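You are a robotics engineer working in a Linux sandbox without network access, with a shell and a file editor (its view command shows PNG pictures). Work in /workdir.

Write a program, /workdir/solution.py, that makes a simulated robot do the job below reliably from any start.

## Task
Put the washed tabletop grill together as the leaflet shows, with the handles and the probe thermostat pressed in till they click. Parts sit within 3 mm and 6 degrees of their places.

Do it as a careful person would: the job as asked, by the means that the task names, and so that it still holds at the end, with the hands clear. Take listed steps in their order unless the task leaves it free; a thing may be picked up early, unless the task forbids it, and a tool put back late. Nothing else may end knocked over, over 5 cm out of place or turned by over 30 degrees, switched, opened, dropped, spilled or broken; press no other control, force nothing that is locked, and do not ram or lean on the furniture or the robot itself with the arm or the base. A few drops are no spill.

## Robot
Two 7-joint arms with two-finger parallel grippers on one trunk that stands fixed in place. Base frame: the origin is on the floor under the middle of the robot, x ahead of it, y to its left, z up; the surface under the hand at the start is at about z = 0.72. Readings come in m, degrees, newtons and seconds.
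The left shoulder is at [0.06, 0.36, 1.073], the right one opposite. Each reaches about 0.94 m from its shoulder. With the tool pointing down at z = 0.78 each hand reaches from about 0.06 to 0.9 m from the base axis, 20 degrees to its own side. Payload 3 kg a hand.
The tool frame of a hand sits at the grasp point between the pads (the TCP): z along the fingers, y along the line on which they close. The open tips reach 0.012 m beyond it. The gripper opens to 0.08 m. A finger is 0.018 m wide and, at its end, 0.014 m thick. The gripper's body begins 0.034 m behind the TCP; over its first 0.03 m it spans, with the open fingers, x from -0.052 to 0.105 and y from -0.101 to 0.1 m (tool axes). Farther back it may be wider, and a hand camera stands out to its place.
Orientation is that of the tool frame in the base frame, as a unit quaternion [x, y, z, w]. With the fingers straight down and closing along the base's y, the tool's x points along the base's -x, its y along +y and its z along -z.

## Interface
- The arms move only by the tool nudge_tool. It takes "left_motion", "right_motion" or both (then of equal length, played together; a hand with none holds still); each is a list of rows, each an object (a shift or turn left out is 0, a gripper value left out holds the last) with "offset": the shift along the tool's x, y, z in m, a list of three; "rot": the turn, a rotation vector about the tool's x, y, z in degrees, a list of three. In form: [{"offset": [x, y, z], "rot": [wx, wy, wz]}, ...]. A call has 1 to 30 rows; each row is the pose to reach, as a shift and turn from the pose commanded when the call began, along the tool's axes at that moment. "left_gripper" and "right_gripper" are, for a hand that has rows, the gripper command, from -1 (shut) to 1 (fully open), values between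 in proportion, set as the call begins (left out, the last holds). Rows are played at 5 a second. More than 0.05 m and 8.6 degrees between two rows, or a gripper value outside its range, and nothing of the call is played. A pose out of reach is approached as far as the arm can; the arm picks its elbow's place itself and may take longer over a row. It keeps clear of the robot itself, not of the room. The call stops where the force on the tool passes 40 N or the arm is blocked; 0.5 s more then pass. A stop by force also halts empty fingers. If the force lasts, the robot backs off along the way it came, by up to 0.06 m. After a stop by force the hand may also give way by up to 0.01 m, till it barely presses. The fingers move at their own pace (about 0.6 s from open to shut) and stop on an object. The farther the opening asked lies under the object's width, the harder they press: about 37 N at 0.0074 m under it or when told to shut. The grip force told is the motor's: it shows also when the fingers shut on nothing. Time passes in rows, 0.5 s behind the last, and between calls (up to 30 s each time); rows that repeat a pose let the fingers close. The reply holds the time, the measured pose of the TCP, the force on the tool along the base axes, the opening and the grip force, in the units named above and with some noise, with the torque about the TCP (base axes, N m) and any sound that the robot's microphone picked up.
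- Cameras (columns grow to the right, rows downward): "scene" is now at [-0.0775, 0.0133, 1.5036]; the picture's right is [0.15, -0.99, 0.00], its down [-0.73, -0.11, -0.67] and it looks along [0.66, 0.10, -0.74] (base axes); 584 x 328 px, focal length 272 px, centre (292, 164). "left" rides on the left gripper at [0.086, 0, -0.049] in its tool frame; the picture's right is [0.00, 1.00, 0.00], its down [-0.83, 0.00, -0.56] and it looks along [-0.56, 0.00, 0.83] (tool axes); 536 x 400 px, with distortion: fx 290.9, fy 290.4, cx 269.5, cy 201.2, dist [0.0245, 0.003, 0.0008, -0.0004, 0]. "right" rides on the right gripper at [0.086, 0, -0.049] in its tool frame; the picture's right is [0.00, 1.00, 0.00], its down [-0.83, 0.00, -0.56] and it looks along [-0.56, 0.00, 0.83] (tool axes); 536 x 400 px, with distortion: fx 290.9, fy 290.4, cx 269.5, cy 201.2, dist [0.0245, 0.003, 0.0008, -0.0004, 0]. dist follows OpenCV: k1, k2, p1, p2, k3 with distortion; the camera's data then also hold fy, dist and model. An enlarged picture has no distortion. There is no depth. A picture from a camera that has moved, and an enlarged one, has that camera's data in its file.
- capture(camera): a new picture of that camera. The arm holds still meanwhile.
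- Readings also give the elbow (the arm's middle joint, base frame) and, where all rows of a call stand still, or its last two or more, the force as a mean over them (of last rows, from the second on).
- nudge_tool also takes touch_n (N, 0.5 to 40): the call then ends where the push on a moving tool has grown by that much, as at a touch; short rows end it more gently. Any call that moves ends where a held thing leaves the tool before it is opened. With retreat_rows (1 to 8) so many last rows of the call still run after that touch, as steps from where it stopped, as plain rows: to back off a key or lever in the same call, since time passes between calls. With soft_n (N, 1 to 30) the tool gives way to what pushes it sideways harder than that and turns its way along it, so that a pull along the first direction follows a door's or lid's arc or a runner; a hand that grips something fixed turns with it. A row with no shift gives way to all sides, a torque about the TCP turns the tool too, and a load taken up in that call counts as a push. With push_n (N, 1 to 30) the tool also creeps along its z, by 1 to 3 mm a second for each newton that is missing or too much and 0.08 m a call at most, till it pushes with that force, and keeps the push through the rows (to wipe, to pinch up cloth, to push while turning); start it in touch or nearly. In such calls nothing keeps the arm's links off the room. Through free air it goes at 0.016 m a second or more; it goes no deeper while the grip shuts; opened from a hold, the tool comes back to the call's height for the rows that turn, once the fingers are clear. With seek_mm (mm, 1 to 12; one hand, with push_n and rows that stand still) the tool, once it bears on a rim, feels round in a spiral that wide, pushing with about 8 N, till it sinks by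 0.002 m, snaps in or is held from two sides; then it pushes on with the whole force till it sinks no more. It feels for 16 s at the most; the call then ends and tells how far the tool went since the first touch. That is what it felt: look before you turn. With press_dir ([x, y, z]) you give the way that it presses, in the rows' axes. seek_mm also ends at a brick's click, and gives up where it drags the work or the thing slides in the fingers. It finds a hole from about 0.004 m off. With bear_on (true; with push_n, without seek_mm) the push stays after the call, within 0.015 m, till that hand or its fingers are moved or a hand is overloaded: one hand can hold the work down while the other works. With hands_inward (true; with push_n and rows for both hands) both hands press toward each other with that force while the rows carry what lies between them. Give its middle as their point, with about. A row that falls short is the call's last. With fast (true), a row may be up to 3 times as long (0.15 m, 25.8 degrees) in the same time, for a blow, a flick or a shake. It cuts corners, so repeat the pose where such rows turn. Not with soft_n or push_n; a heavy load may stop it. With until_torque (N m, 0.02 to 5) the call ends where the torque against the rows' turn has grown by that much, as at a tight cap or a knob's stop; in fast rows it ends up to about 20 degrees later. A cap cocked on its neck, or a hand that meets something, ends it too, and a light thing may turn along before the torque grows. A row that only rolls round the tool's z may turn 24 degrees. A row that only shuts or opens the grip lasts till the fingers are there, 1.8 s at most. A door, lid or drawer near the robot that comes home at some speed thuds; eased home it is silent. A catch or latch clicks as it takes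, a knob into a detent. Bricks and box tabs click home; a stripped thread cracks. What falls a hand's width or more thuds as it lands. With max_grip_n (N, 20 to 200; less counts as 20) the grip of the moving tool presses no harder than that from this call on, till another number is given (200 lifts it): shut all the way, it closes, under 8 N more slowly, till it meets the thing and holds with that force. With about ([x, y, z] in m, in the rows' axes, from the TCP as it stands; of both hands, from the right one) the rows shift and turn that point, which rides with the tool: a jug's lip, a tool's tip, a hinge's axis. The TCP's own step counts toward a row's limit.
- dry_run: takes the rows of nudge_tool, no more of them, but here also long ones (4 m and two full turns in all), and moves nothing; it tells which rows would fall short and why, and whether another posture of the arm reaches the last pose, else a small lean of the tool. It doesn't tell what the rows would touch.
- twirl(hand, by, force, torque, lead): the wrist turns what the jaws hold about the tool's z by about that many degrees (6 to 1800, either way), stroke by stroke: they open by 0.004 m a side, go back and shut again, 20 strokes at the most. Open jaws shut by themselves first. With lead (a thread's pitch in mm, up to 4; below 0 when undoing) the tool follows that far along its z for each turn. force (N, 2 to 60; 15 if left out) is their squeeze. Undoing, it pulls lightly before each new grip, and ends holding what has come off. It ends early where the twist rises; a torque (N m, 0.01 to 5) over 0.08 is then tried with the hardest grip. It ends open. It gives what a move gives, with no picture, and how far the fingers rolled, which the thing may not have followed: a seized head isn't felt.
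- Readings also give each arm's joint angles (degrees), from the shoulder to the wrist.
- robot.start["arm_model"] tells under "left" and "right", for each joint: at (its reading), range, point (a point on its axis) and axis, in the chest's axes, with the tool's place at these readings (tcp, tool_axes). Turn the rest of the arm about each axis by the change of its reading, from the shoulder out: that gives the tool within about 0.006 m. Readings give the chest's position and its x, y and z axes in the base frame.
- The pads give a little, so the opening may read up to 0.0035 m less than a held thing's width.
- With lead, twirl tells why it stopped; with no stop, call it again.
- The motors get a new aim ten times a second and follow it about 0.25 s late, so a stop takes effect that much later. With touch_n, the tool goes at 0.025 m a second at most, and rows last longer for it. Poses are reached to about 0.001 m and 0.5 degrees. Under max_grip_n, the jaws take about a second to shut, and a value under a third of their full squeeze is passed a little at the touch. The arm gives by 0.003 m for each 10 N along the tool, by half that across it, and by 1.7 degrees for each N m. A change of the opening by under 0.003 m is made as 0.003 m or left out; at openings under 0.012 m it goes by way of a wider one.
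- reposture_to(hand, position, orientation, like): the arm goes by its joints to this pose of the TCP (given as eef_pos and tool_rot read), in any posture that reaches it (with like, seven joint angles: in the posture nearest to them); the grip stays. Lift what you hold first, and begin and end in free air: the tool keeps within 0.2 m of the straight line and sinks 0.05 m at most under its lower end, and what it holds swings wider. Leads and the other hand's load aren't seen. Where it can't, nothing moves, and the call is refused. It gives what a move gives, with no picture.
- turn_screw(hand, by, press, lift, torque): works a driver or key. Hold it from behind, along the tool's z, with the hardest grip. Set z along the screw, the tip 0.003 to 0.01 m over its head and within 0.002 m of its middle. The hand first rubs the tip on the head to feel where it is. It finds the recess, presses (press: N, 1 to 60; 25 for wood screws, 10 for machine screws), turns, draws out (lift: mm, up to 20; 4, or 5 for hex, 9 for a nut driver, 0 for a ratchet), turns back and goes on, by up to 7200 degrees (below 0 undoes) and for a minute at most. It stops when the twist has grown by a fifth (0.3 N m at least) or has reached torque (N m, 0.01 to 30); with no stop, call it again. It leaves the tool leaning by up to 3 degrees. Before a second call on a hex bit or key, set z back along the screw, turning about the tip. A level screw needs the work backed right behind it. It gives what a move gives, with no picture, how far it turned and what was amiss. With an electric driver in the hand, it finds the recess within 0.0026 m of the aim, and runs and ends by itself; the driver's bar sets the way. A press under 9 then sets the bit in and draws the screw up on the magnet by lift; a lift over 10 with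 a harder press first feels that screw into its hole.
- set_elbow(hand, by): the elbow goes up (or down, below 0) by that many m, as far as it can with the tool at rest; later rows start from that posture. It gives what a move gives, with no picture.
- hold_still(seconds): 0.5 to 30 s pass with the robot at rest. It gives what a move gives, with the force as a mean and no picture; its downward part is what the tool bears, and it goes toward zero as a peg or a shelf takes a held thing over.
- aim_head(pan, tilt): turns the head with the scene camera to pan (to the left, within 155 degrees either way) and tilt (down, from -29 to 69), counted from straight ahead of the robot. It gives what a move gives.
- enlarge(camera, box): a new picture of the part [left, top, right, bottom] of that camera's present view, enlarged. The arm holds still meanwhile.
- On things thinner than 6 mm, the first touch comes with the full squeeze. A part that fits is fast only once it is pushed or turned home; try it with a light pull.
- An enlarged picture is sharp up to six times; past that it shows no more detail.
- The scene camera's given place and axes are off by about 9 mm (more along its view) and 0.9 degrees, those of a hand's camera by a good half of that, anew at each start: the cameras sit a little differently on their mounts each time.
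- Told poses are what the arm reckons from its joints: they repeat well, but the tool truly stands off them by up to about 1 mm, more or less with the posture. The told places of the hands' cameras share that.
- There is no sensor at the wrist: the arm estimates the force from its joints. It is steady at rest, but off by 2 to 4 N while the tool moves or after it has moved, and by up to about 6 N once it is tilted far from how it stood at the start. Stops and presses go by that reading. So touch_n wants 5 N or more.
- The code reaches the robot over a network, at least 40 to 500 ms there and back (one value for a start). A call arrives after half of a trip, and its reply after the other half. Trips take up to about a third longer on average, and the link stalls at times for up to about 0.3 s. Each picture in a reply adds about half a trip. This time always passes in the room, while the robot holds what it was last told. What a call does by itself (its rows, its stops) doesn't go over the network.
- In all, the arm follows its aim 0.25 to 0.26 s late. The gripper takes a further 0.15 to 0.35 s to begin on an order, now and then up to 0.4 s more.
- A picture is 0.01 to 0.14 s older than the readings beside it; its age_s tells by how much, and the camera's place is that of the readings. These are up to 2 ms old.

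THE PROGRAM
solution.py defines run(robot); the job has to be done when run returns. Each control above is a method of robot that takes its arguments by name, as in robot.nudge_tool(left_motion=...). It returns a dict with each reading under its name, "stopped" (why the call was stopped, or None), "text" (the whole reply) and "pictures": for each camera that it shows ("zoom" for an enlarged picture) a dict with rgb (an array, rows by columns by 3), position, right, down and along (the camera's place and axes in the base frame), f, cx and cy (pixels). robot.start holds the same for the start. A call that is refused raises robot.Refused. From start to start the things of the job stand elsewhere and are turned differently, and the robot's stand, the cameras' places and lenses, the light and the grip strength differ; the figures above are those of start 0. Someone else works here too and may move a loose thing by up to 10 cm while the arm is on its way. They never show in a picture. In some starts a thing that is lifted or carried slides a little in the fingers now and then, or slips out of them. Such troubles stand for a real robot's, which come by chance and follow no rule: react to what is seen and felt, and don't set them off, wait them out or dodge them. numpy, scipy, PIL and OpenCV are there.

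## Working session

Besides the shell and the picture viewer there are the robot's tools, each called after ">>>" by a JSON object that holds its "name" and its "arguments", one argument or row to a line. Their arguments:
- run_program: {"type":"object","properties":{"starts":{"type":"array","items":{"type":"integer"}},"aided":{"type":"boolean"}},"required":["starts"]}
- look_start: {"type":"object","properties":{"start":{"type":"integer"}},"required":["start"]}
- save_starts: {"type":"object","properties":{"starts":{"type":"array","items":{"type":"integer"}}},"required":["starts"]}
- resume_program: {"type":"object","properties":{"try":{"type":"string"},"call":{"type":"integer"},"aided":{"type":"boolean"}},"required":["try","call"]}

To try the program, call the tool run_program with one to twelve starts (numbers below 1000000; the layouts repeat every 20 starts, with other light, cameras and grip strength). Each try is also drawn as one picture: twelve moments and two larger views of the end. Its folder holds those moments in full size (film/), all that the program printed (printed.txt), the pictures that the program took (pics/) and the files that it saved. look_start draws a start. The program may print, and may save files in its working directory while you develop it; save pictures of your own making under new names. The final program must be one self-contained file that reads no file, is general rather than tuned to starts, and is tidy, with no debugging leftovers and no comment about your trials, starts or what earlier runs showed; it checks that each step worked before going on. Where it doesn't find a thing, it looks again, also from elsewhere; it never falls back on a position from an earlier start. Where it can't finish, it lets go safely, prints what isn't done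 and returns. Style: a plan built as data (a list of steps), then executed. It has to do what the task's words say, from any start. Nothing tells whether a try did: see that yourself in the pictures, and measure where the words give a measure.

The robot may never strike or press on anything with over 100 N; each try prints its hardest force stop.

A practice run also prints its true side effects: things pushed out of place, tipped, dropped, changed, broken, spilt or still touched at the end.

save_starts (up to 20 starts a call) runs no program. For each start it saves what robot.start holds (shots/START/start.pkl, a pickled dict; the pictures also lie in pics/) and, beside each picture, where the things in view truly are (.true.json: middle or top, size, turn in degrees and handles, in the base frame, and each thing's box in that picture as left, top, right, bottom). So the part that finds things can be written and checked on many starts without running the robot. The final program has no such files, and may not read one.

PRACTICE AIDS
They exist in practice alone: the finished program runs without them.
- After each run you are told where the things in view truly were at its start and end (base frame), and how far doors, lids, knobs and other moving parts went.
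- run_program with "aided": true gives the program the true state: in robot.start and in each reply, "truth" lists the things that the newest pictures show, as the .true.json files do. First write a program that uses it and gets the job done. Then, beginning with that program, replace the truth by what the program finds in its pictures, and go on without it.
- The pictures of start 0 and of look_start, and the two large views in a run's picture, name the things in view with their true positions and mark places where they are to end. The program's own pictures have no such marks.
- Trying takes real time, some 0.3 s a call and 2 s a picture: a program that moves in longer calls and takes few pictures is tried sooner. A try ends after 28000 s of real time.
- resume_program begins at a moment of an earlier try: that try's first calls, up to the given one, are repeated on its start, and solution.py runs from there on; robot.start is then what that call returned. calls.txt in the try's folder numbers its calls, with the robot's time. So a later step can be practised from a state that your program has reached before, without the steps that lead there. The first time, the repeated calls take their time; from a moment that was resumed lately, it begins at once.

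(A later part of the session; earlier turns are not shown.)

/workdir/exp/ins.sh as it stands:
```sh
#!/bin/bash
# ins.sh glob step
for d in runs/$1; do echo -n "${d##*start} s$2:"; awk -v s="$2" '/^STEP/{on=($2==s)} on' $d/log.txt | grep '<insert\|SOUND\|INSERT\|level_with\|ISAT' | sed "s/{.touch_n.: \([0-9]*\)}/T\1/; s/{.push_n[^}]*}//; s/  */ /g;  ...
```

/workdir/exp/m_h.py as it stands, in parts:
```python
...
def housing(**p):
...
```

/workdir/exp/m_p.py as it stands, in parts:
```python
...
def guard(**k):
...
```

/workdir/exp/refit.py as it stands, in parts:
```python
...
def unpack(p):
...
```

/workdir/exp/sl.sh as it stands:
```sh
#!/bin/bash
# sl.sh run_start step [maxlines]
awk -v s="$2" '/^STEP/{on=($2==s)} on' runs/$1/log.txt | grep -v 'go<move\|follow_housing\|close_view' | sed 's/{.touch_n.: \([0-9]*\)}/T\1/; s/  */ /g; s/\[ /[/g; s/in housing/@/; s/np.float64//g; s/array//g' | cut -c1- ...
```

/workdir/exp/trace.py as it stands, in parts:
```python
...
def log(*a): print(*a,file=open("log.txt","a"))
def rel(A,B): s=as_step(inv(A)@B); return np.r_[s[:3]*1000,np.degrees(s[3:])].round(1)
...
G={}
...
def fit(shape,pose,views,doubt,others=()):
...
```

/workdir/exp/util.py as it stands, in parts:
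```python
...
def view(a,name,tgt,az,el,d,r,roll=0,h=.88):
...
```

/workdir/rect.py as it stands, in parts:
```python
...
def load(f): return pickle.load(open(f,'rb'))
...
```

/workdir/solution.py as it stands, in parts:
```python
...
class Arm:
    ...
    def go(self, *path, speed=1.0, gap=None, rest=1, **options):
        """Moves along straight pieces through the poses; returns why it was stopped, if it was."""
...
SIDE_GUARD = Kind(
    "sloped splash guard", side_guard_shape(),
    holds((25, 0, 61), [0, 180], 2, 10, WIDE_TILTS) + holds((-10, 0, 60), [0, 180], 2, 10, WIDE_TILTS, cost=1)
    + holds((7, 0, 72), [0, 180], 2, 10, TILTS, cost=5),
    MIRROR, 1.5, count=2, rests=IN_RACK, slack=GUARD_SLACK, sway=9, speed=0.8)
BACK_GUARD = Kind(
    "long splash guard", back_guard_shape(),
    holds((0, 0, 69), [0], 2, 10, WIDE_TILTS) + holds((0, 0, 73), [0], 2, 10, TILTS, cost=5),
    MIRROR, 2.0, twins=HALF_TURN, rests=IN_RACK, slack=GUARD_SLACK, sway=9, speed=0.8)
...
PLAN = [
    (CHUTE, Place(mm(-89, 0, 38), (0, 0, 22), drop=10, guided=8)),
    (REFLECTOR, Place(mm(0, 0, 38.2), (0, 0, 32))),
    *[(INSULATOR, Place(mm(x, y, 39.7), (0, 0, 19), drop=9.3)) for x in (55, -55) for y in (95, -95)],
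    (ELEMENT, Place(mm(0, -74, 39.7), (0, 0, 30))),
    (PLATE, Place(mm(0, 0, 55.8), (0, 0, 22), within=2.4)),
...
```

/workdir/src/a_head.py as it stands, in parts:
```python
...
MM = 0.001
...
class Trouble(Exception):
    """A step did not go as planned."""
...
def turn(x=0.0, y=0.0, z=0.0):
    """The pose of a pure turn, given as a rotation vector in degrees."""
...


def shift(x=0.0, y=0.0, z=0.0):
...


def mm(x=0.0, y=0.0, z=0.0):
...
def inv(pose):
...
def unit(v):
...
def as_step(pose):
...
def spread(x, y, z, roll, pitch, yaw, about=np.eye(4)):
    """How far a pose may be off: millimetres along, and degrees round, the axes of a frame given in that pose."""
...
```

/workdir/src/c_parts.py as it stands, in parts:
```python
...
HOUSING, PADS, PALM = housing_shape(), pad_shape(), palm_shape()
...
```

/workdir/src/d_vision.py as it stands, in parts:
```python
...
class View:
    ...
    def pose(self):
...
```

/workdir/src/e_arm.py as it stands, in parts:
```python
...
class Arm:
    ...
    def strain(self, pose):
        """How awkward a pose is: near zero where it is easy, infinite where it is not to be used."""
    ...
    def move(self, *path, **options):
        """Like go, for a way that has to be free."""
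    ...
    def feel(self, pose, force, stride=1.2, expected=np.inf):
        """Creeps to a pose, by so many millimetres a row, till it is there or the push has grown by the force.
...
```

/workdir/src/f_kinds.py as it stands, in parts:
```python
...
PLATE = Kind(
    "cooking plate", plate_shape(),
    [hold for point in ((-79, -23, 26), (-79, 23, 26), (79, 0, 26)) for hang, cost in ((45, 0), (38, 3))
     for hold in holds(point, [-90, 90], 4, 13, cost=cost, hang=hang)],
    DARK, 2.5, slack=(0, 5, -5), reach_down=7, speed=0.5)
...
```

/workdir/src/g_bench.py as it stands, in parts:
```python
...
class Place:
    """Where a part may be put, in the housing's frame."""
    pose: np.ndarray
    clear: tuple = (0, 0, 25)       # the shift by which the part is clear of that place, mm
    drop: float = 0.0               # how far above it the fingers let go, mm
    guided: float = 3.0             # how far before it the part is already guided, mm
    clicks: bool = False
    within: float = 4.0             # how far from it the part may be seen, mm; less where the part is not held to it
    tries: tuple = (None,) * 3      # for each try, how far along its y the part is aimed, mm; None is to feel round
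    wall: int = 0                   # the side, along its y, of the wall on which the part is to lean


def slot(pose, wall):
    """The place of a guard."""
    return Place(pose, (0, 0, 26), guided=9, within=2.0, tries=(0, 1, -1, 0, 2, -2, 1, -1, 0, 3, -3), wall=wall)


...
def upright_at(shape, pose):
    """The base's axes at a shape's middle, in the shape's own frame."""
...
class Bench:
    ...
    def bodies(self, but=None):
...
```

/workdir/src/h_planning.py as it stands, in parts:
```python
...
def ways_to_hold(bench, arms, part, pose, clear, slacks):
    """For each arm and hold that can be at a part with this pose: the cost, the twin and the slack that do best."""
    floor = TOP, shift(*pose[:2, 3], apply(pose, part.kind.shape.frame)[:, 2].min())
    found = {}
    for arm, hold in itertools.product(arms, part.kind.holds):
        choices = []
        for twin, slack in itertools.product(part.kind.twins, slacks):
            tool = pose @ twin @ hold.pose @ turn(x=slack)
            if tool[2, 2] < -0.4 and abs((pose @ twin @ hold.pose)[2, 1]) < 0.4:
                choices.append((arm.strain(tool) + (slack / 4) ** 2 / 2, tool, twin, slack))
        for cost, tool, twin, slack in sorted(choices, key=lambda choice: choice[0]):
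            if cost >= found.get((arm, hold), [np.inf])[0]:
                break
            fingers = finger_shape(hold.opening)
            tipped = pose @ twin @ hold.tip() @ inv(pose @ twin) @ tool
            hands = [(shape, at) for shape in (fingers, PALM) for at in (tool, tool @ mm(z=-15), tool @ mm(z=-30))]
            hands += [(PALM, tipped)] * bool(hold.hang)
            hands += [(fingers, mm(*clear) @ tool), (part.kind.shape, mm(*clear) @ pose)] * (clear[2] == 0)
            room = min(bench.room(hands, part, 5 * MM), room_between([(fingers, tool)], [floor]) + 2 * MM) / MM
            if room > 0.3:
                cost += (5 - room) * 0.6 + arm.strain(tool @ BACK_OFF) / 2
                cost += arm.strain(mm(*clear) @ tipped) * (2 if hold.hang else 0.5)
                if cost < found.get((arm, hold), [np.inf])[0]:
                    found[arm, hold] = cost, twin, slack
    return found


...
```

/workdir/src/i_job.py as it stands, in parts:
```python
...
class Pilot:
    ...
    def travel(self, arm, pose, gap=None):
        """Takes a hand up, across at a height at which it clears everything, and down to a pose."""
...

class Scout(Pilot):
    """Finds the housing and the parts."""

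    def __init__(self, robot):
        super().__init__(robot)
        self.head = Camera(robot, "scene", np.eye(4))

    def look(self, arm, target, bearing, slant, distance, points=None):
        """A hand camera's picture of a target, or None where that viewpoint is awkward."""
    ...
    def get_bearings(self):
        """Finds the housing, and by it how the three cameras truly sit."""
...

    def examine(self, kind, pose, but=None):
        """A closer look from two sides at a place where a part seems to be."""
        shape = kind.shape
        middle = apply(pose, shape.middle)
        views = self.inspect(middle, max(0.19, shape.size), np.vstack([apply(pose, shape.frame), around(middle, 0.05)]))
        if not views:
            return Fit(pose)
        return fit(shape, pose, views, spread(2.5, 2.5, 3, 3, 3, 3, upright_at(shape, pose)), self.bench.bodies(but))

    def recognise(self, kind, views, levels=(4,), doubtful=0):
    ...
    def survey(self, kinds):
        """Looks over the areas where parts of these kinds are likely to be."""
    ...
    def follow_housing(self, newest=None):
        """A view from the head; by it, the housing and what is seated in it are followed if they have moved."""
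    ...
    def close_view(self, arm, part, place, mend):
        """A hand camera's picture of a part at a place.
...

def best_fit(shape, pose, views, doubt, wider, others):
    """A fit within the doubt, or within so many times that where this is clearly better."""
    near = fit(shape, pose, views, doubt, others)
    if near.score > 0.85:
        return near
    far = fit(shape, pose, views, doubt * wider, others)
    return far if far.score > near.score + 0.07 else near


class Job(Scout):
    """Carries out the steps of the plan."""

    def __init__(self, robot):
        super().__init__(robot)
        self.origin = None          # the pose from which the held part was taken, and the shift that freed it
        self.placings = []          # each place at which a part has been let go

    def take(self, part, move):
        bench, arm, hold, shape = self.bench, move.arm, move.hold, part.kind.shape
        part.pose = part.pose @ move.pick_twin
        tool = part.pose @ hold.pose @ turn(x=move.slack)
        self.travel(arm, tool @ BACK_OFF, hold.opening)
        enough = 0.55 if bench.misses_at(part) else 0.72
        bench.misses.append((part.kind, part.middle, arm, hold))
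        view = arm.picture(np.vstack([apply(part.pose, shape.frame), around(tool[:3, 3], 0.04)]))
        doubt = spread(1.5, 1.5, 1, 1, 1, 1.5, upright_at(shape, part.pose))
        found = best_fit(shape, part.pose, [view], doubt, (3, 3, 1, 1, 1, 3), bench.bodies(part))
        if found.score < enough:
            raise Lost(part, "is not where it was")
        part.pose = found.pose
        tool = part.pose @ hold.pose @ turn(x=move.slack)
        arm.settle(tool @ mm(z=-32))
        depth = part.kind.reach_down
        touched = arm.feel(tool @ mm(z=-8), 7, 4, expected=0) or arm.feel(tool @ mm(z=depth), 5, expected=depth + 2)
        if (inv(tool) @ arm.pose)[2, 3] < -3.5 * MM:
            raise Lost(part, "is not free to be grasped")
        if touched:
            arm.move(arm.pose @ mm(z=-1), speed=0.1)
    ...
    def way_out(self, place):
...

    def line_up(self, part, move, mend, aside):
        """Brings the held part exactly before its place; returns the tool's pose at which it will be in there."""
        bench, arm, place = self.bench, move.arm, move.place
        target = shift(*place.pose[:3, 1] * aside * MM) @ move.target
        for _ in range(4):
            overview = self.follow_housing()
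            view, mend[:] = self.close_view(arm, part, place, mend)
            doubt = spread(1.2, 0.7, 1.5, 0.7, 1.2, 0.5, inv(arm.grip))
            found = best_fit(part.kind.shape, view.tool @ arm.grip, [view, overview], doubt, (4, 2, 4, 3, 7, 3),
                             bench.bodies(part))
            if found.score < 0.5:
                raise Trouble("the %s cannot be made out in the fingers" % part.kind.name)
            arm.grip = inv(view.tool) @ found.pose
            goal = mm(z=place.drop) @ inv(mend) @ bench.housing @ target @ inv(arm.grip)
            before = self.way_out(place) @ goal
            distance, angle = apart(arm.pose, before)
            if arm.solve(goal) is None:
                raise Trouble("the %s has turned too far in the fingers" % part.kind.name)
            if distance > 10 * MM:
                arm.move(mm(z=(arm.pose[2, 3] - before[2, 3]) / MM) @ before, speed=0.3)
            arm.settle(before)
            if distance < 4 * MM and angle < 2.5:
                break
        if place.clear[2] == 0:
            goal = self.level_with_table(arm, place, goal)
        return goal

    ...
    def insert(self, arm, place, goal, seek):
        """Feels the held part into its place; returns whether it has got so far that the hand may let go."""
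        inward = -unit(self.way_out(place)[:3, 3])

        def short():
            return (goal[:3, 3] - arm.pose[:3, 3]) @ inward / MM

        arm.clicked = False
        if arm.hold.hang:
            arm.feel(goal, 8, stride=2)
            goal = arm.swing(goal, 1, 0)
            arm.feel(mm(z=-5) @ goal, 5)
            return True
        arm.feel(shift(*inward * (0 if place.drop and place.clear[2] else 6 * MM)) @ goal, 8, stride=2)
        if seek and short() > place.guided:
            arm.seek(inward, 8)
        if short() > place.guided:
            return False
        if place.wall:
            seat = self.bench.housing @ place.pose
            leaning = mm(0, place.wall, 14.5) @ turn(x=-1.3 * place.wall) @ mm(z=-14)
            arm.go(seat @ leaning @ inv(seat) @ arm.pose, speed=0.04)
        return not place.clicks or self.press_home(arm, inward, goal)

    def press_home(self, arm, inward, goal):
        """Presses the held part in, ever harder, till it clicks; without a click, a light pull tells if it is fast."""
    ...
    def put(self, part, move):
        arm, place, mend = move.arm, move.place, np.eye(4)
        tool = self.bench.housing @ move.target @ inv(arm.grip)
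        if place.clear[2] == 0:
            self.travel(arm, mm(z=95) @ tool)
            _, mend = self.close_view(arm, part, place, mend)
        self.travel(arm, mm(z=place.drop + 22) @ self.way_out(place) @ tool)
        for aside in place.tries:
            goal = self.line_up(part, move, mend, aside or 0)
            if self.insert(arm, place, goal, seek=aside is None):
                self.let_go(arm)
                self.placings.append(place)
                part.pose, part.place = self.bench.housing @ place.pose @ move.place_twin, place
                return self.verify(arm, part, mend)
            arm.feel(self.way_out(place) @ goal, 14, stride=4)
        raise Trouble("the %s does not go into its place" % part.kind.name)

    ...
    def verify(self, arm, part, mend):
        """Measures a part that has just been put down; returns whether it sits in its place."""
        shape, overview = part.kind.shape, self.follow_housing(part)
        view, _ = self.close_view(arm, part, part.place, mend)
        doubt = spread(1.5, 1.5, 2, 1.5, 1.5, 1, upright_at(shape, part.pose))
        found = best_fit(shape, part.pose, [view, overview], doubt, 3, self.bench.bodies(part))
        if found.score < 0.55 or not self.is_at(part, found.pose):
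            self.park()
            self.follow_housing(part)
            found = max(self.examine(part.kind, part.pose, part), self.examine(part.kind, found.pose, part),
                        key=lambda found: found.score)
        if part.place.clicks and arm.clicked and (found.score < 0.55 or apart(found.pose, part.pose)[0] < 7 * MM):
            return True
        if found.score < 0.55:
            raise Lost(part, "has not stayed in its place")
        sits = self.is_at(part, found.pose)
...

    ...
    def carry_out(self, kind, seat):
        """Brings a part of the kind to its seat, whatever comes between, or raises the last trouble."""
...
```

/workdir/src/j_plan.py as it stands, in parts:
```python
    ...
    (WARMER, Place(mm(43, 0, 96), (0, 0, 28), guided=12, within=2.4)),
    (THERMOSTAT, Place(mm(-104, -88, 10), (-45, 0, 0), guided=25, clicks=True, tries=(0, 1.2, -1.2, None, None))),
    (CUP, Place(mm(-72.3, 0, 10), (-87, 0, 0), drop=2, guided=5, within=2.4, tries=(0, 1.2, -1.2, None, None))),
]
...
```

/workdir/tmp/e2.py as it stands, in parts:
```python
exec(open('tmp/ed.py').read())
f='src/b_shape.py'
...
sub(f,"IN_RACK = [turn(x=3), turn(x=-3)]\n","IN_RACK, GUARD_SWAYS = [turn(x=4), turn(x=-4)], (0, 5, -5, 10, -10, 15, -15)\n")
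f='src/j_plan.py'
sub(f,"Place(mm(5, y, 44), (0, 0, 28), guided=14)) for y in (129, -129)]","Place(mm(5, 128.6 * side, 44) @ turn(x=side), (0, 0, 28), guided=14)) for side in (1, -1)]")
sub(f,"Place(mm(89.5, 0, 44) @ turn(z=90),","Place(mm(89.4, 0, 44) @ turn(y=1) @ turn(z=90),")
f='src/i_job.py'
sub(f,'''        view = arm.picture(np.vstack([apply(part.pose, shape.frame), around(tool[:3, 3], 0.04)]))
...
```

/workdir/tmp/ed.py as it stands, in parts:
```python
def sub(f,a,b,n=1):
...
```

```bash
cd /workdir; cat exp/refit.py | head -30; cat > tmp/p1.py <<'E'
from exp.refit import *
import glob
for s in sys.argv[1:]:
    st=pickle.load(open(f'runs/018_start{s}/state08.pkl','rb')); pl=[p for n,p,_,_ in st['parts'] if n=='cooking plate'][0]; rel0=inv(st['housing'])@pl
    out=[]
    for f in sorted(glob.glob(f'runs/018_start{s}/f*follow_housing*.pkl')):
        d=pickle.load(open(f,'rb'))
        if not any(n=='cooking plate' and abs(p[2,3]-pl[2,3])<.004 for n,p in d['others']): continue
        v=unpack(d['views'][0]); H=d['found']
        r=fit(PLATE.shape,H@rel0,[v],spread(2,2,.2,.1,.1,.5),[(HOUSING,H)]+[(kind(n).shape,p) for n,p in d['others'] if n!='cooking plate'] if 0 else [(HOUSING,H)])
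        e=as_step(inv(H)@r.pose); out.append('%s:%.1f,%.1f(%.1f)'%(f.split('/')[-1][1:4],e[0]*1e3,e[1]*1e3,r.score))
    print(s,' '.join(out))
E
./py tmp/p1.py 74 73; grep -n "^STEP" runs/018_start74/log.txt | tail -9 | while IFS=: read n r; do echo "$r $(tail -n +$n runs/018_start74/log.txt | grep -m1 -o 'FIT f[0-9]*')"; done
```

```text
from dev import *
import dev
KINDS=[v for v in list(vars(dev).values()) if isinstance(v,Kind)]
def rel(A,B): s=as_step(inv(A)@B); return np.r_[s[:3]*1000,np.degrees(s[3:])].round(1)
def shp(n): return HOUSING if n=='housing' else next(k.shape for k in KINDS if k.name==n)
def unpack(p):
    v=View(p); v.tool=p.get('tool'); v.blockers=[]
    for planes,frame,pose in p['blockers']:
        b=Shape(); b.planes,b.frame=planes,frame; v.blockers.append((b,pose))
    return v
def loadfit(f):
    d=pickle.load(open(f,'rb')); d['shape']=shp(d['shape']); d['views']=[unpack(p) for p in d['views']]; d['others']=[(shp(n),p) for n,p in d['others'] if n!='?']; return d
if __name__=='__main__':
    fs=sorted(glob.glob(sys.argv[1])); R={}
    for f in fs:
        d=loadfit(f); s=f.split('_')[-1][:5]
        for fin,ne,k in eval(sys.argv[2]):
            Edges.FINEST=fin*MM; dev.NEFF=ne
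            r=fit(d['shape'],d['pose'],d['views'],d['doubt']*k,d['others']); m=rel(d['pose'],r.pose)
            s+=' | %.2f %s'%(r.score,' '.join('%4.1f'%x for x in m)); R.setdefault((fin,ne,k),[]).append(np.r_[r.score,abs(m)])
        if len(sys.argv)>3: print(s)
    for k,v in R.items(): print(k,np.mean(v,0),np.min(v,0)[0].round(2))
74 087:-0.9,-1.2(0.9) 092:-0.7,-1.3(0.9) 096:-0.8,-1.4(0.9) 100:-0.7,-1.2(0.9) 105:-0.7,-1.1(0.9) 108:-0.7,-1.1(0.9) 111:-0.7,-1.2(0.9) 116:-0.7,-1.3(0.9) 119:-0.8,-1.2(0.9) 122:-0.7,-1.2(0.9) 125:-0.6,-1.3(0.9) 129:-0.7,-1.3(0.9) 132:-0.7,-1.3(0.9) 135:-0.8,-1.3(0.9) 139:-0.6,-1.4(0.9) 142:-0.6,-1.4(0.9) 145:-0.6,-1.3(0.9) 149:-0.7,-1.3(0.9) 152:-0.8,-1.3(0.9) 155:-0.8,-1.3(0.9) 158:-0.6,-1.3(0.9) 162:-0.7,-1.3(0.9) 165:-0.8,-1.3(0.9) 168:-0.8,-1.3(0.9) 171:-0.6,-1.2(0.9) 175:-0.7,-1.3(0.9) 178:-0.8,-1.3(0.9) 181:-0.8,-1.3(0.9) 185:-1.0,-1.3(0.9) 188:-1.0,-1.4(0.9) 191:-1.2,-1.4(0.8) 197:-0.8,-1.3(0.7) 201:-0.6,-1.3(0.7) 205:0.5,-0.7(0.6) 209:0.5,-0.7(0.6) 213:0.8,-0.6(0.6) 217:0.6,0.6(0.5) 223:-0.3,0.7(0.6) 227:-0.1,0.6(0.4) 231:0.4,0.7(0.6) 235:2.2,0.7(0.7) 240:-3.0,1.1(0.4) 244:-3.1,0.9(0.4) 247:-0.9,-1.4(0.0)
73 091:-0.9,1.0(0.9) 096:-1.1,0.9(0.9) 099:-1.1,0.9(0.9) 102:-1.2,0.8(0.9) 107:-1.2,0.9(0.9) 110:-1.2,0.8(0.9) 113:-1.2,0.8(0.9) 118:-1.1,0.8(0.9) 121:-1.2,0.7(0.9) 124:-1.1,0.8(0.9) 128:-1.1,0.8(0.9) 131:-1.1,0.8(0.9) 134:-1.1,1.1(0.9) 138:-1.0,1.0(0.9) 141:-1.0,1.0(0.9) 144:-1.0,1.0(0.9) 148:-1.0,0.9(0.9) 151:-1.0,1.0(0.8) 154:-1.0,0.9(0.8) 160:-1.3,0.8(0.7) 164:-0.9,0.9(0.6) 168:-1.0,0.9(0.6) 172:2.7,0.9(0.5) 176:-1.0,0.9(0.6) 180:-0.0,1.5(0.8) 186:3.1,0.8(0.5) 190:3.8,0.7(0.4) 194:-0.7,1.2(0.7) 198:1.0,1.7(0.7)
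STEP 7 cooking plate call 204 t 436 real 956 FIT f078
STEP 8 carrying handle call 230 t 489 real 1035 FIT f091
STEP 9 carrying handle call 254 t 526 real 1093 FIT f104
STEP 10 sloped splash guard call 282 t 574 real 1165 FIT f115
STEP 11 sloped splash guard call 341 t 673 real 1314 FIT f138
STEP 12 long splash guard call 366 t 718 real 1386 FIT f148
STEP 13 bun warmer call 458 t 861 real 1645 FIT f184
STEP 14 probe thermostat call 482 t 904 real 1725 FIT f194
STEP 15 grease cup call 534 t 988 real 1940 FIT f221
```

```bash
cd /workdir; exp/sl.sh 018_start74 14 300 230 | grep -v "take n\|<put" | cut -c1-215; exp/ins.sh '018_start6[02345]' 14 330;  exp/ins.sh '018_start7[39]' 14 600; grep -h -A1 "STEP 14" runs/018_*/log.txt | grep TAKE | cut -c1-50 | tr '\n' ';'
```

```text
STEP 14 probe thermostat call 482 t 904 real 1725
 TAKE probe thermostat right hold 2 slack 0 at [-94.5 -234.7 6.1 0.8 -0.4 0.4] to [-104. -88. 10. 0. 0. 0.]
 FIT f194_take_thermostat 0.78/193 moved [-0.4 0.3 -0.7 -0.4 -0.3 -0.2] @ [-95. -234.4 5.4 0.3 -0.7 0.2]
 FIT f195_take_thermostat 0.78/193 moved [-0.5 0.3 -0.7 -0.5 -0.3 -0.3] @ [-95. -234.4 5.3 0.3 -0.7 0.2]
 FIT f199_line_up_thermostat 0.66/162 0.69/140 0.32/22 moved [-0.9 -0.2 -1.9 0. 0.5 0.4] @ [-148.8 -87.2 29.7 0.2 0.5 0.1]
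 FIT f200_line_up_thermostat 0.64/162 0.66/139 0.31/22 moved [-3.1 -0.4 -3. -0.2 1.9 0.5] @ [-151. -87.4 28.6 -0.1 1.9 0.2]
 FIT f203_line_up_thermostat 0.60/140 0.63/140 0.00/0 moved [-0.9 -0.1 -0.4 -0.1 0.2 0.2] @ [-150. -86.7 10. -0.3 -0.2 0.3]
 FIT f204_line_up_thermostat 0.62/140 0.61/140 0.00/0 moved [-2.9 -0.2 -1.4 -0.4 1.7 0.1] @ [-152. -86.9 9. -0.6 1.2 0.1]
 #503 t936 r go<feel<level_with_table n14 T5 err [0.3 -0.6 -3.5 0.1 0.6 0.1] F [-1.2 0.9 -1.7] gap 39.8 q [47 38 -3 120 5 21 -140] stopped in row 13 (right hand): TOUCH 
 #506 t941 r go<feel<insert n28 T8 err [-40.4 -0.4 -0. 0.4 0.4 -0.1] F [-1.5 -0.3 -3.2] gap 39.8 q [46 38 -3 119 4 22 -140] stopped in row 9 (right hand): TOUCH 
 INSERT False off [-34.4 0.8 -0.5] clicked False
 FIT f207_line_up_thermostat 0.59/147 0.60/139 0.10/8 moved [-1.3 -0. -0.5 -0. 0.6 0. ] @ [-150.8 -87.4 9. -0.2 1.1 0.1]
 FIT f208_line_up_thermostat 0.62/147 0.62/140 0.09/7 moved [-2. -0.1 -1.1 -0.3 1.6 -0.1] @ [-151.6 -87.5 8.4 -0.5 2.2 0. ]
 #511 t947 r go<feel<level_with_table n14 T5 err [0.9 0.3 -1.5 0.1 -0. 0.1] F [-1.6 1.5 -2.1] gap 39.8 q [47 39 -4 119 3 21 -138] stopped in row 13 (right hand): TOUCH 
 #514 t952 r go<feel<insert n28 T8 err [-41.4 0.6 -1. -0.3 0.3 -0.1] F [-0.9 0.9 -1.5] gap 39.8 q [46 38 -4 118 2 23 -138] stopped in row 9 (right hand): TOUCH 
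 INSERT False off [-35.4 -0.2 -0. ] clicked False
 FIT f211_line_up_thermostat 0.63/140 0.63/139 0.00/1 moved [-0.3 -0. -0.3 -0. 0.4 -0. ] @ [-149.4 -84.9 7. 0.2 0.7 0. ]
 FIT f212_line_up_thermostat 0.67/137 0.67/137 0.00/0 moved [-1. -0.2 -0.9 -0.4 2.4 -0.1] @ [-150.1 -85.1 6.4 -0.2 2.6 -0.1]
 #519 t959 r go<feel<level_with_table n14 T5 err [0.6 -0.3 -1.8 0. 0. 0. ] F [-1.2 1. -2.1] gap 39.8 q [46 38 -3 120 2 20 -138] stopped in row 13 (right hand): TOUCH 
 #521 t963 r go<feel<insert n28 T8 err [-40.6 0.1 -1.4 0.2 0.3 0. ] F [-2.7 -0.1 -2.2] gap 39.8 q [45 38 -3 119 2 22 -138] stopped in row 8 (right hand): TOUCH 
 INSERT False off [-34.6 0.3 0.2] clicked False
 FIT f215_line_up_thermostat 0.64/137 0.64/137 0.00/0 moved [-0.2 -0. -0.2 -0.1 0.3 -0. ] @ [-148.9 -89.1 6.9 -0.5 0.5 -0.1]
 FIT f216_line_up_thermostat 0.65/138 0.64/138 0.00/0 moved [-0.4 -0.1 -0.4 -0.3 0.7 -0. ] @ [-149. -89.1 6.7 -0.7 0.8 -0.1]
 #526 t970 r go<feel<level_with_table n14 T5 err [-0.3 0.1 -1.5 -0. -0.1 0. ] F [-1.3 0.1 -1.9] gap 39.8 q [45 39 -2 120 1 20 -137] stopped in row 13 (right hand): TOUCH 
 #528 t973 r go<feel<insert n28 T8 err [-39.5 0.4 -1.2 -0.3 0.6 -0.2] F [-3.9 2.6 -3.8] gap 39.8 q [45 38 -3 119 0 22 -137] stopped in row 10 (right hand): TOUCH 
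 #529 t983 r seek<insert<insert n3 {'push_n': 8, 'seek_mm': 4, 'press_dir': [0.9989454303948722, -0.006565896293466521, 0.04544134790108776]} err [29.7 0.8 -0. -1. -1.4 0.2] F [-2.8 1.4 -1.7] gap 39.8 q stopped in r
 #530 SOUND ['heard: snap']
 #530 t985 r go<feel<press_home n11 T16 err [-8.3 1.4 -0.9 -0.9 -0.2 -0.3] F [-0.9 0.6 -2.5] gap 39.8 q [42 40 -2 113 -2 26 -138] stopped in row 8 (right hand): TOUCH 
 INSERT True off [-2.3 -1.3 0.6] clicked True
 FIT f219_verify_thermostat 0.85/257 0.86/122 0.81/136 moved [0.2 0.3 0.6 -0.7 -1.6 0. ] @ [-103.8 -87.7 10.6 -0.7 -1.6 0. ]
 FIT f220_verify_thermostat 0.86/257 0.89/122 0.82/135 moved [1.2 0.3 1.4 -0.8 -3.1 0.2] @ [-102.8 -87.7 11.4 -0.8 -3.1 0.2]
 ISAT True [0.2 0.3 0.6 -0.7 -1.6 0. ]
60 s14: LV T5 [0.4 0.6 -1.8] F [-1.2 -0.8 1.4]*; T8 [-8.4 -0.4 -2.2] F [-2.4 3.3 1.1]*;  ['heard: snap']; INSERT True off [-1.2 1. 0.9] clicked True; ISAT True [-0.3 -0.5 -0.2];

62 s14: LV T5 [0.9 -0.4 -2.6] F [-1.3 0.3 -0.6]*; T8 [-8.9 -0.3 -1.4] F [-2. 0.9 -0.7]*;  ['heard: snap']; INSERT True off [-1.5 0.6 0.3] clicked True; ISAT True [-0.4 -0.3 -0.2];

63 s14: LV T5 [0.4 -0.1 -2.8] F [0.6 0.2 1.3]*; T8 [-9.2 0.6 -1.3] F [-1.3 0.2 -1.3]*;  ['heard: snap']; INSERT True off [-1.8 -1. -0.1] clicked True; ISAT True [-0.3 -0.2 -0.3];

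64 s14: LV T5 [0.4 -0.4 -2.6] F [0.3 -0.2 0.7]*; T8 [-8.1 -0.4 -3.1] F [-3.1 1.3 -0.3]*;  ['heard: snap']; INSERT True off [-0.6 0.7 0.7] clicked True; ISAT True [-0.4 -0.3 -0.2];

65 s14: LV T5 [0.6 -0.1 -2.2] F [-0.7 0. 1.8]*; T8 [-35.6 -0.3 -12.8] F [1.5 1.7 -2.2]*; INSERT False off [-31.8 0.4 -0.2] clicked False; LV T5 [0.5 0.6 -1.4] F [-1.2 0.4 2. ]*; T8 [-5.6 1. -2.7] F [-3.6 1.8 -0.9]*;  ['heard: snap']; INSERT True off [1.3 -1.3 0.5] clicked True; ISAT True [-0.4 -0.7 -1.];

73 s14: LV T5 [-0.2 -0.7 -2.8] F [0.6 -1.3 1.7]*; T8 [-41.3 0.9 -1.7] F [-1.5 -0.6 -0.1]*; INSERT False off [-35.4 -0.3 -0.6] clicked False; LV T5 [0.1 -0.3 -3.] F [-0.2 -1. 2.3]*; T8 [-41.6 -0.1 -2.6] F [-1.8 -2.2 0.3]*; INSERT False off [-35.7 0.7 0.2] clicked False; LV T5 [0.2 0.1 -2.5] F [-0.4 -1.1 1.3]*; T8 [-41.8 0.5 -1.6] F [-1.8 -0.9 0.2]*; INSERT False off [-35.8 0.1 -0.8] clicked False; LV T5 [0.3 0.2 -3.] F [0. -0.1 2.4]*; T8 [-41.6 0.6 -2.7] F [-1.1 -1. 0. ]*; seek<insert<insert n3 [32.8 -1.9 3.8] F [-2. -2.6 0.9];  ['heard: snap']; INSERT True off [-0.8 1.4 -0.3] clicked True; ISAT True 

79 s14: LV T5 [0.6 0.1 -0.6] F [1.4 1.4 3. ]; T8 [-7. -0.6 -1.6] F [-1.4 2.4 -2.7]*;  ['heard: snap']; INSERT True off [3.1 -1.7 -1.5] clicked True; ISAT True [3. -1.8 -0.2];

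 TAKE probe thermostat right hold 1 slack 0 at [ -; TAKE probe thermostat right hold 1 slack 0 at [ -; TAKE probe thermostat left hold 1 slack 0 at [ -9; TAKE probe thermostat left hold 2 slack 0 at [ -9; TAKE probe thermostat left hold 0 slack 0 at [ -9; TAKE probe thermostat right hold 2 slack 0 at [ -; TAKE probe thermostat right hold 2 slack 0 at [ -; TAKE probe thermostat right hold 2 slack 0 at [ -; TAKE probe thermostat left hold 0 slack 0 at [ -8;
```

```bash
cd /workdir
cat tmp/ed.py; grep -n "def spread" -A8 src/a_head.py; cat > tmp/e1.py <<'E'
exec(open('tmp/ed.py').read())
J='src/i_job.py'; B='src/g_bench.py'; P='src/j_plan.py'; H='src/h_planning.py'
sub(B,'''    tries: tuple = (None,) * 3      # for each try, how far along its y the part is aimed, mm; None is to feel round
    wall: int = 0                   # the side, along its y, of the wall on which the part is to lean


def slot(pose, wall):
    """The place of a guard."""
    return Place(pose, (0, 0, 26), guided=9, within=2.0, tries=(0, 1, -1, 0, 2, -2, 1, -1, 0, 3, -3), wall=wall)
''','''    play: tuple = (1.5, 1.5, 2, 1.5, 1.5, 1)    # how it may lie otherwise there: along and about its axes, mm, degrees
    tries: tuple = (None,) * 3      # for each try, the shift by which the part is aimed off, mm; None is to feel round
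    wall: int = 0                   # the side, along its y, of the wall on which the part is to lean


def slot(pose, wall):
    """The place of a guard."""
    tries = [(0, 0), (0, 0), (0, 1), (0, -1), (1.5, 0), (-1.5, 0), (1.5, 1), (-1.5, -1), (1.5, -1), (-1.5, 1), (0, 2),
             (0, -2), (3, 0), (-3, 0)]
    return Place(pose, (0, 0, 26), guided=9, within=2.3, play=(1.2, 0.5, 0.5, 3, 0.4, 0.3), tries=tries, wall=wall)


def socket(pose, depth, **rest):
    """The place of a part that goes in from the front."""
    tries = [(0, 0), (0, 1.2), (0, -1.2), (0, 0, 1.2), (0, 0, -1.2), None, None]
    return Place(pose, (-depth, 0, 0), play=(2, 1.2, 0.6, 0.5, 0.5, 1), tries=tries, **rest)
''')
sub(P,'''Place(mm(-104, -88, 10), (-45, 0, 0), guided=25, clicks=True, tries=(0, 1.2, -1.2, None, None)))''','''socket(mm(-104, -88, 10), 45, guided=25, clicks=True))''')
sub(P,'''Place(mm(-72.3, 0, 10), (-87, 0, 0), drop=2, guided=5, within=2.4, tries=(0, 1.2, -1.2, None, None)))''','''socket(mm(-72.3, 0, 10), 87, drop=2, guided=5, within=2.4))''')
sub(H,'''            hands += [(fingers, mm(*clear) @ tool), (part.kind.shape, mm(*clear) @ pose)] * (clear[2] == 0)
''','''            if clear[2] == 0:
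                hands += [(PALM, mm(*np.multiply(clear, share)) @ tool) for share in (0.25, 0.5, 0.75, 1)]
                hands += [(fingers, mm(*clear) @ tool), (part.kind.shape, mm(*clear) @ pose)]
''')
sub(J,'''    def examine(self, kind, pose, but=None):''','''    def examine(self, kind, pose, but=None, doubt=None):''')
sub(J,'''        return fit(shape, pose, views, spread(2.5, 2.5, 3, 3, 3, 3, upright_at(shape, pose)), self.bench.bodies(but))
''','''        doubt = spread(2.5, 2.5, 3, 3, 3, 3, upright_at(shape, pose)) if doubt is None else doubt
        return best_fit(shape, pose, views, doubt, 2.5, self.bench.bodies(but))
''')
s=open(J).read()
i=s.index('def best_fit('); j=s.index('class Job(')
bf=s[i:j]; s=s[:i]+s[j:]
s=s.replace('class Scout(Pilot):',bf.replace('''def best_fit(shape, pose, views, doubt, wider, others):
    """A fit within the doubt, or within so many times that where this is clearly better."""''','''def best_fit(shape, pose, views, doubt, wider, others, last=None):
    """A fit within the doubt, or, where this is clearly better, within so many times that round the last pose."""''').replace('far = fit(shape, pose, views','far = fit(shape, pose if last is None else last, views')+'class Scout(Pilot):')
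open(J,'w').write(s)
sub(J,'''        doubt = spread(1.5, 1.5, 1, 1, 1, 1.5, upright_at(shape, part.pose))
        found = best_fit(shape, part.pose, [view], doubt, (3, 3, 1, 1, 1, 3), bench.bodies(part))
''','''        doubt = spread(1.5, 1.5, 1, 1, 1, 1.5, upright_at(shape, part.pose))
        if part.kind.sway:
            doubt = spread(1.5, 1.5, 1, 1, 0.1, 1.5, shift(*shape.middle))
        found = best_fit(shape, part.pose, [view], doubt, (3, 3, 1, 1, 1, 3), bench.bodies(part))
''')
i=open(J).read(); a=i.index('    def line_up('); b=i.index('            goal = mm(z=place.drop)')
i=i[:a]+'''    def measure_grip(self, part, move, mend, grip, pitch=1.2):
        """Measures how a part lies in the fingers, where it is expected as grip says, to within a pitch in degrees."""
        arm, overview = move.arm, self.follow_housing()
        view, mend[:] = self.close_view(arm, part, move.place, mend)
        doubt = spread(1.2, 0.7, 1.5, 0.7, pitch, 0.5, inv(grip))
        found = best_fit(part.kind.shape, view.tool @ grip, [view, overview], doubt, (4, 2, 4, 3, 7, 3),
                         self.bench.bodies(part), view.tool @ arm.grip)
        if found.score < 0.5:
            raise Trouble("the %s cannot be made out in the fingers" % part.kind.name)
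        arm.grip = inv(view.tool) @ found.pose

    def show_face(self, part, move, mend, hover):
        """Measures a guard that the cameras would see edge on, while its face is turned towards the head."""
        arm, here = move.arm, shift(*hover[:3, 3])
        towards = unit(self.head.place[:3, 3] - hover[:3, 3])
        poses = [mm(z=8) @ here @ turn(z=angle) @ inv(here) @ hover for angle in (0, 20, -20, 40, -40, 60, -60)]
        poses = [pose for pose in poses if abs((pose @ arm.grip)[:3, 1] @ towards) > 0.3 and arm.strain(pose) < 15]
        if poses:
            self.travel(arm, poses[0])
            self.measure_grip(part, move, mend, arm.grip)

    def line_up(self, part, move, mend, aside):
        """Brings the held part exactly before its place; returns the tool's pose at which it will be in there."""
        bench, arm, place = self.bench, move.arm, move.place
        target = shift(*place.pose[:3, :3] @ mm(*aside)[:3, 3]) @ move.target
        grip, pitch = (arm.grip, 0.3) if place.wall else (inv(move.hold.pose), 1.2)
        for _ in range(4):
            self.measure_grip(part, move, mend, grip, pitch)
'''+i[b:]
open(J,'w').write(i)
sub(J,'''        self.travel(arm, mm(z=place.drop + 22) @ self.way_out(place) @ tool)
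        for aside in place.tries:
            goal = self.line_up(part, move, mend, aside or 0)
''','''        hover = mm(z=place.drop + 22) @ self.way_out(place) @ tool
        for count, aside in enumerate(place.tries):
            if place.wall:
                self.show_face(part, move, mend, hover)
            if place.wall or not count:
                self.travel(arm, hover)
            goal = self.line_up(part, move, mend, aside or ())
''')
sub(J,'''        arm.feel(shift(*inward * (0 if place.drop and place.clear[2] else 6 * MM)) @ goal, 8, stride=2)
''','''        arm.feel(shift(*inward * (0 if place.drop and place.clear[2] else 6 * MM)) @ goal, 8, stride=2)
        if 1 < short() < place.guided and not place.clicks:
            arm.feel(shift(*inward * 3 * MM) @ goal, 11)
''')
sub(J,'''        doubt = spread(1.5, 1.5, 2, 1.5, 1.5, 1, upright_at(shape, part.pose))
        found = best_fit(shape, part.pose, [view, overview], doubt, 3, self.bench.bodies(part))
''','''        doubt = spread(*part.place.play)
        found = best_fit(shape, part.pose, [view, overview], doubt, 3, self.bench.bodies(part))
''')
sub(J,'''            found = max(self.examine(part.kind, part.pose, part), self.examine(part.kind, found.pose, part),
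                        key=lambda found: found.score)
''','''            first, found = found, self.examine(part.kind, part.pose, part, doubt)
            if found.score < 0.7:
                found = max(found, self.examine(part.kind, first.pose, part), key=lambda found: found.score)
''')
E
python3 tmp/e1.py; grep -n "def mm" -A3 src/a_head.py; grep -n "short() < place" -B4 -A14 src/i_job.py
```

```text
def sub(f,a,b,n=1):
    f='/workdir/src/'+f if '/' not in f else f
    s=open(f).read(); assert s.count(a)>=1,(f,a); assert n==0 or s.count(a)==1,('many',f,a); open(f,'w').write(s.replace(a,b))
94:def spread(x, y, z, roll, pitch, yaw, about=np.eye(4)):
95-    """How far a pose may be off: millimetres along, and degrees round, the axes of a frame given in that pose."""
96-    axes, point = about[:3, :3], about[:3, 3]
97-    steps = np.block([[axes, np.cross(point, axes.T).T], [np.zeros((3, 3)), axes]])
98-    return steps * np.r_[np.array([x, y, z]) * MM, np.radians([roll, pitch, yaw])]
99-
100-
101-def around(centre, radius):
102-    """Points that span the room round a centre."""
52:def mm(x=0.0, y=0.0, z=0.0):
53-    return shift(x * MM, y * MM, z * MM)
54-
55-
370-            goal = arm.swing(goal, 1, 0)
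371-            arm.feel(mm(z=-5) @ goal, 5)
372-            return True
373-        arm.feel(shift(*inward * (0 if place.drop and place.clear[2] else 6 * MM)) @ goal, 8, stride=2)
374:        if 1 < short() < place.guided and not place.clicks:
375-            arm.feel(shift(*inward * 3 * MM) @ goal, 11)
376-        if seek and short() > place.guided:
377-            arm.seek(inward, 8)
378-        if short() > place.guided:
379-            return False
380-        if place.wall:
381-            seat = self.bench.housing @ place.pose
382-            leaning = mm(0, place.wall, 14.5) @ turn(x=-1.3 * place.wall) @ mm(z=-14)
383-            arm.go(seat @ leaning @ inv(seat) @ arm.pose, speed=0.04)
384-        return not place.clicks or self.press_home(arm, inward, goal)
385-
386-    def press_home(self, arm, inward, goal):
387-        """Presses the held part in, ever harder, till it clicks; without a click, a light pull tells if it is fast."""
388-        for force, depth in ((16, 6), (25, 8), (30, 11), (35, 16)):
```

```bash
cd /workdir; cat > tmp/e1.py <<'E'
exec(open('tmp/ed.py').read())
J='src/i_job.py'
sub(J,'''        if 1 < short() < place.guided and not place.clicks:
            arm.feel(shift(*inward * 3 * MM) @ goal, 11)
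''','''        if place.clear[2] == 0 and not place.clicks and short() > 1:
            arm.feel(shift(*inward * 5 * MM) @ goal, 11)
''')
sub(J,'''            seat = self.bench.housing @ place.pose
            leaning = mm(0, place.wall, 14.5) @ turn(x=-1.3 * place.wall) @ mm(z=-14)
            arm.go(seat @ leaning @ inv(seat) @ arm.pose, speed=0.04)
        return not place.clicks or self.press_home(arm, inward, goal)
''','''            self.lean_on_wall(arm, place)
        return not place.clicks or self.press_home(arm, inward, goal)

    def lean_on_wall(self, arm, place):
        """Leans a guard a little on one wall of its slot, in which it would otherwise tip farther to either side."""
        seat = self.bench.housing @ place.pose
        leaning = mm(0, place.wall, 14.5) @ turn(x=-1.3 * place.wall) @ mm(z=-14)
        arm.go(seat @ leaning @ inv(seat) @ arm.pose, speed=0.04)
''')
E
python3 tmp/e1.py
cat >> exp/trace.py <<'E'
LIMIT=4200
_att=Job.attempt
def attempt(s,kind,seat):
    if time.time()-G['t0']>LIMIT: raise G['r'].Refused('DEV time limit')
    return _att(s,kind,seat)
Job.attempt=attempt
def truth_now(job,words=('',)):
    ts=job.robot.capture(camera='scene').get('truth',[]); H=[t for t in ts if 'housing' in t['name']]
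    if not H: return ''
    H=H[0]; a=np.radians(H['yaw']+90); c,s_=np.cos(a),np.sin(a); out=[]
    for t in ts:
        if any(w in t['name'] for w in words):
            d=(np.array(t['centre'])-H['centre'])*1000; out.append('%s(%.0f,%.0f,%.0f|%.0f,%s)'%(t['name'].replace(' ','_'),c*d[0]+s_*d[1],-s_*d[0]+c*d[1],d[2]+31,t['yaw']-H['yaw']-90,t['tilt']))
    return ' '.join(out)
_wd=Job.withdraw
def withdraw(s):
    _wd(s); log('TRUTH',truth_now(s))
Job.withdraw=withdraw
E
cat > exp/e10.py <<'E'

VAR={}
def lean_on_wall(self,arm,place):
    sh,le,up=VAR.get('v',(1,1.3,.5))
    seat=self.bench.housing@place.pose
    leaning=mm(0,place.wall*sh,14+up)@turn(x=-le*place.wall)@mm(z=-14)
    arm.go(seat@leaning@inv(seat)@arm.pose,speed=0.04); VAR['F']=arm.force
Job.lean_on_wall=lean_on_wall
def is_at2(s,part,pose):
    VAR['m']=rel(part.pose,pose); return True
def _run(robot):
    job=Job(robot); job.get_bearings(); job.survey([SIDE_GUARD,BACK_GUARD]); Job.is_at=is_at2
    variants=[(1,1.3,.5),(1,2.4,.5),(1.8,2.4,.5),(0.3,2.4,.5),(1,3.2,.5),(0,0,0)]; k=int(job.bench.housing[1,3]*1e5)
    def note(part,seat):
        log('RESULT',part.kind.name[:4],'%d'%(seat.pose[1,3]*1000),VAR.get('v'),'m',VAR['m'].tolist(),'F',VAR['F'].tolist(),truth_now(job,['guard']))
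    for kind,seat in PLAN[10:13]:
        VAR['v']=variants[k%6]; k+=1; job.carry_out(kind,seat); note(next(p for p in job.bench.parts if p.place is seat),seat)
    while time.time()-G['t0']<1500:
        for kind,seat in (PLAN[12],PLAN[10],PLAN[12],PLAN[11],PLAN[12]):
            if time.time()-G['t0']>1600: break
            VAR['v']=variants[k%6]; k+=1
            next(p for p in job.bench.parts if p.place is seat).seated=False
            job.carry_out(kind,seat); note(next(p for p in job.bench.parts if p.place is seat),seat)
    job.withdraw()
E
cat mk; ./mk exp/e10.py; python3 -c "import ast;ast.parse(open('solution.py').read())"; sed -n 1,30p exp/plan1.py
```

```text
#!/bin/bash
# ./mk [extra.py...]  -> traced build;  R=runs/dir:step ./mk -> resume build
cd /workdir; cat src/[a-y]_*.py exp/trace.py "$@" > solution.py
if [ -n "$R" ]; then python3 - <<'P' >> solution.py
import os,pickle,base64,re,sys
d,step=os.environ['R'].split(':'); st=pickle.load(open('%s/state%02d.pkl'%(d,int(step)),'rb')); st['step']=int(step)
st['call']=int(re.search(r'^STEP %s .* call (\d+)'%step,open(d+'/log.txt').read(),re.M).group(1)); print('call',st['call'],file=sys.stderr)
print('RESUME=%r'%base64.b64encode(pickle.dumps(st)).decode())
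P
fi
from dev import *
from exp.truth import truth
import time
class Rb: pass
import os; LEAN=float(os.environ.get("LEAN",4))
def bench_of(n):
    rb=Rb(); rb.start=pickle.load(open(f'shots/{n}/start.pkl','rb')); job=Job(rb); T=truth(n)
    h=[t for t in T if t['name']=='grill housing'][0]['centre']; B=job.bench=Bench(shift(h[0],h[1],.72))
    for k in {p[0].name:p[0] for p in PLAN}.values():
        for t in T:
            if t['name']!=k.name: continue
            r=k.rests[1] if k is INSULATOR and t['centre'][2]<.73 else np.eye(4)
            p=shift(*t['centre'])@turn(z=t["yaw"]+(0 if "guard" in k.name else 90))@r@shift(*-k.shape.middle)
            if k.sway: p=p@mm(z=-30)@mm(z=30)@turn(x=LEAN)
            if k is PLATE: p[2,3]=.726
            if k is HANDLE: p[2,3]=.727
            if r[2,2]<.5: p[2,3]=.729
            B.parts.append(Part(k,p))
        if k is THERMOSTAT and B.missing(k): B.parts.append(Part(k,B.housing@mm(-95,-235,6)))
    job.find=lambda k:None
    return job
def step(job,kind,seat):
    B=job.bench; s=[]
    for _ in range(5):
        try: part,m=job.choose(kind,seat)
        except Trouble: s.append('FAIL'); part=sorted(B.loose(kind),key=lambda p:p.pose[0,3])[0]; break
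        tool=part.pose@m.pick_twin@m.hold.pose@turn(x=m.slack); t2=mm(z=m.place.drop)@B.housing@m.place.pose@m.place_twin@m.hold.pose
        c=max(m.arm.strain(tool),m.arm.strain(t2))
        s.append('%s%d%s%s'%(m.arm.name[0],kind.holds.index(m.hold),'s%d'%m.slack if m.slack else '','(%.0f)'%c if c>3 else ''))
        part.pose=B.housing@m.place.pose@m.place_twin
```

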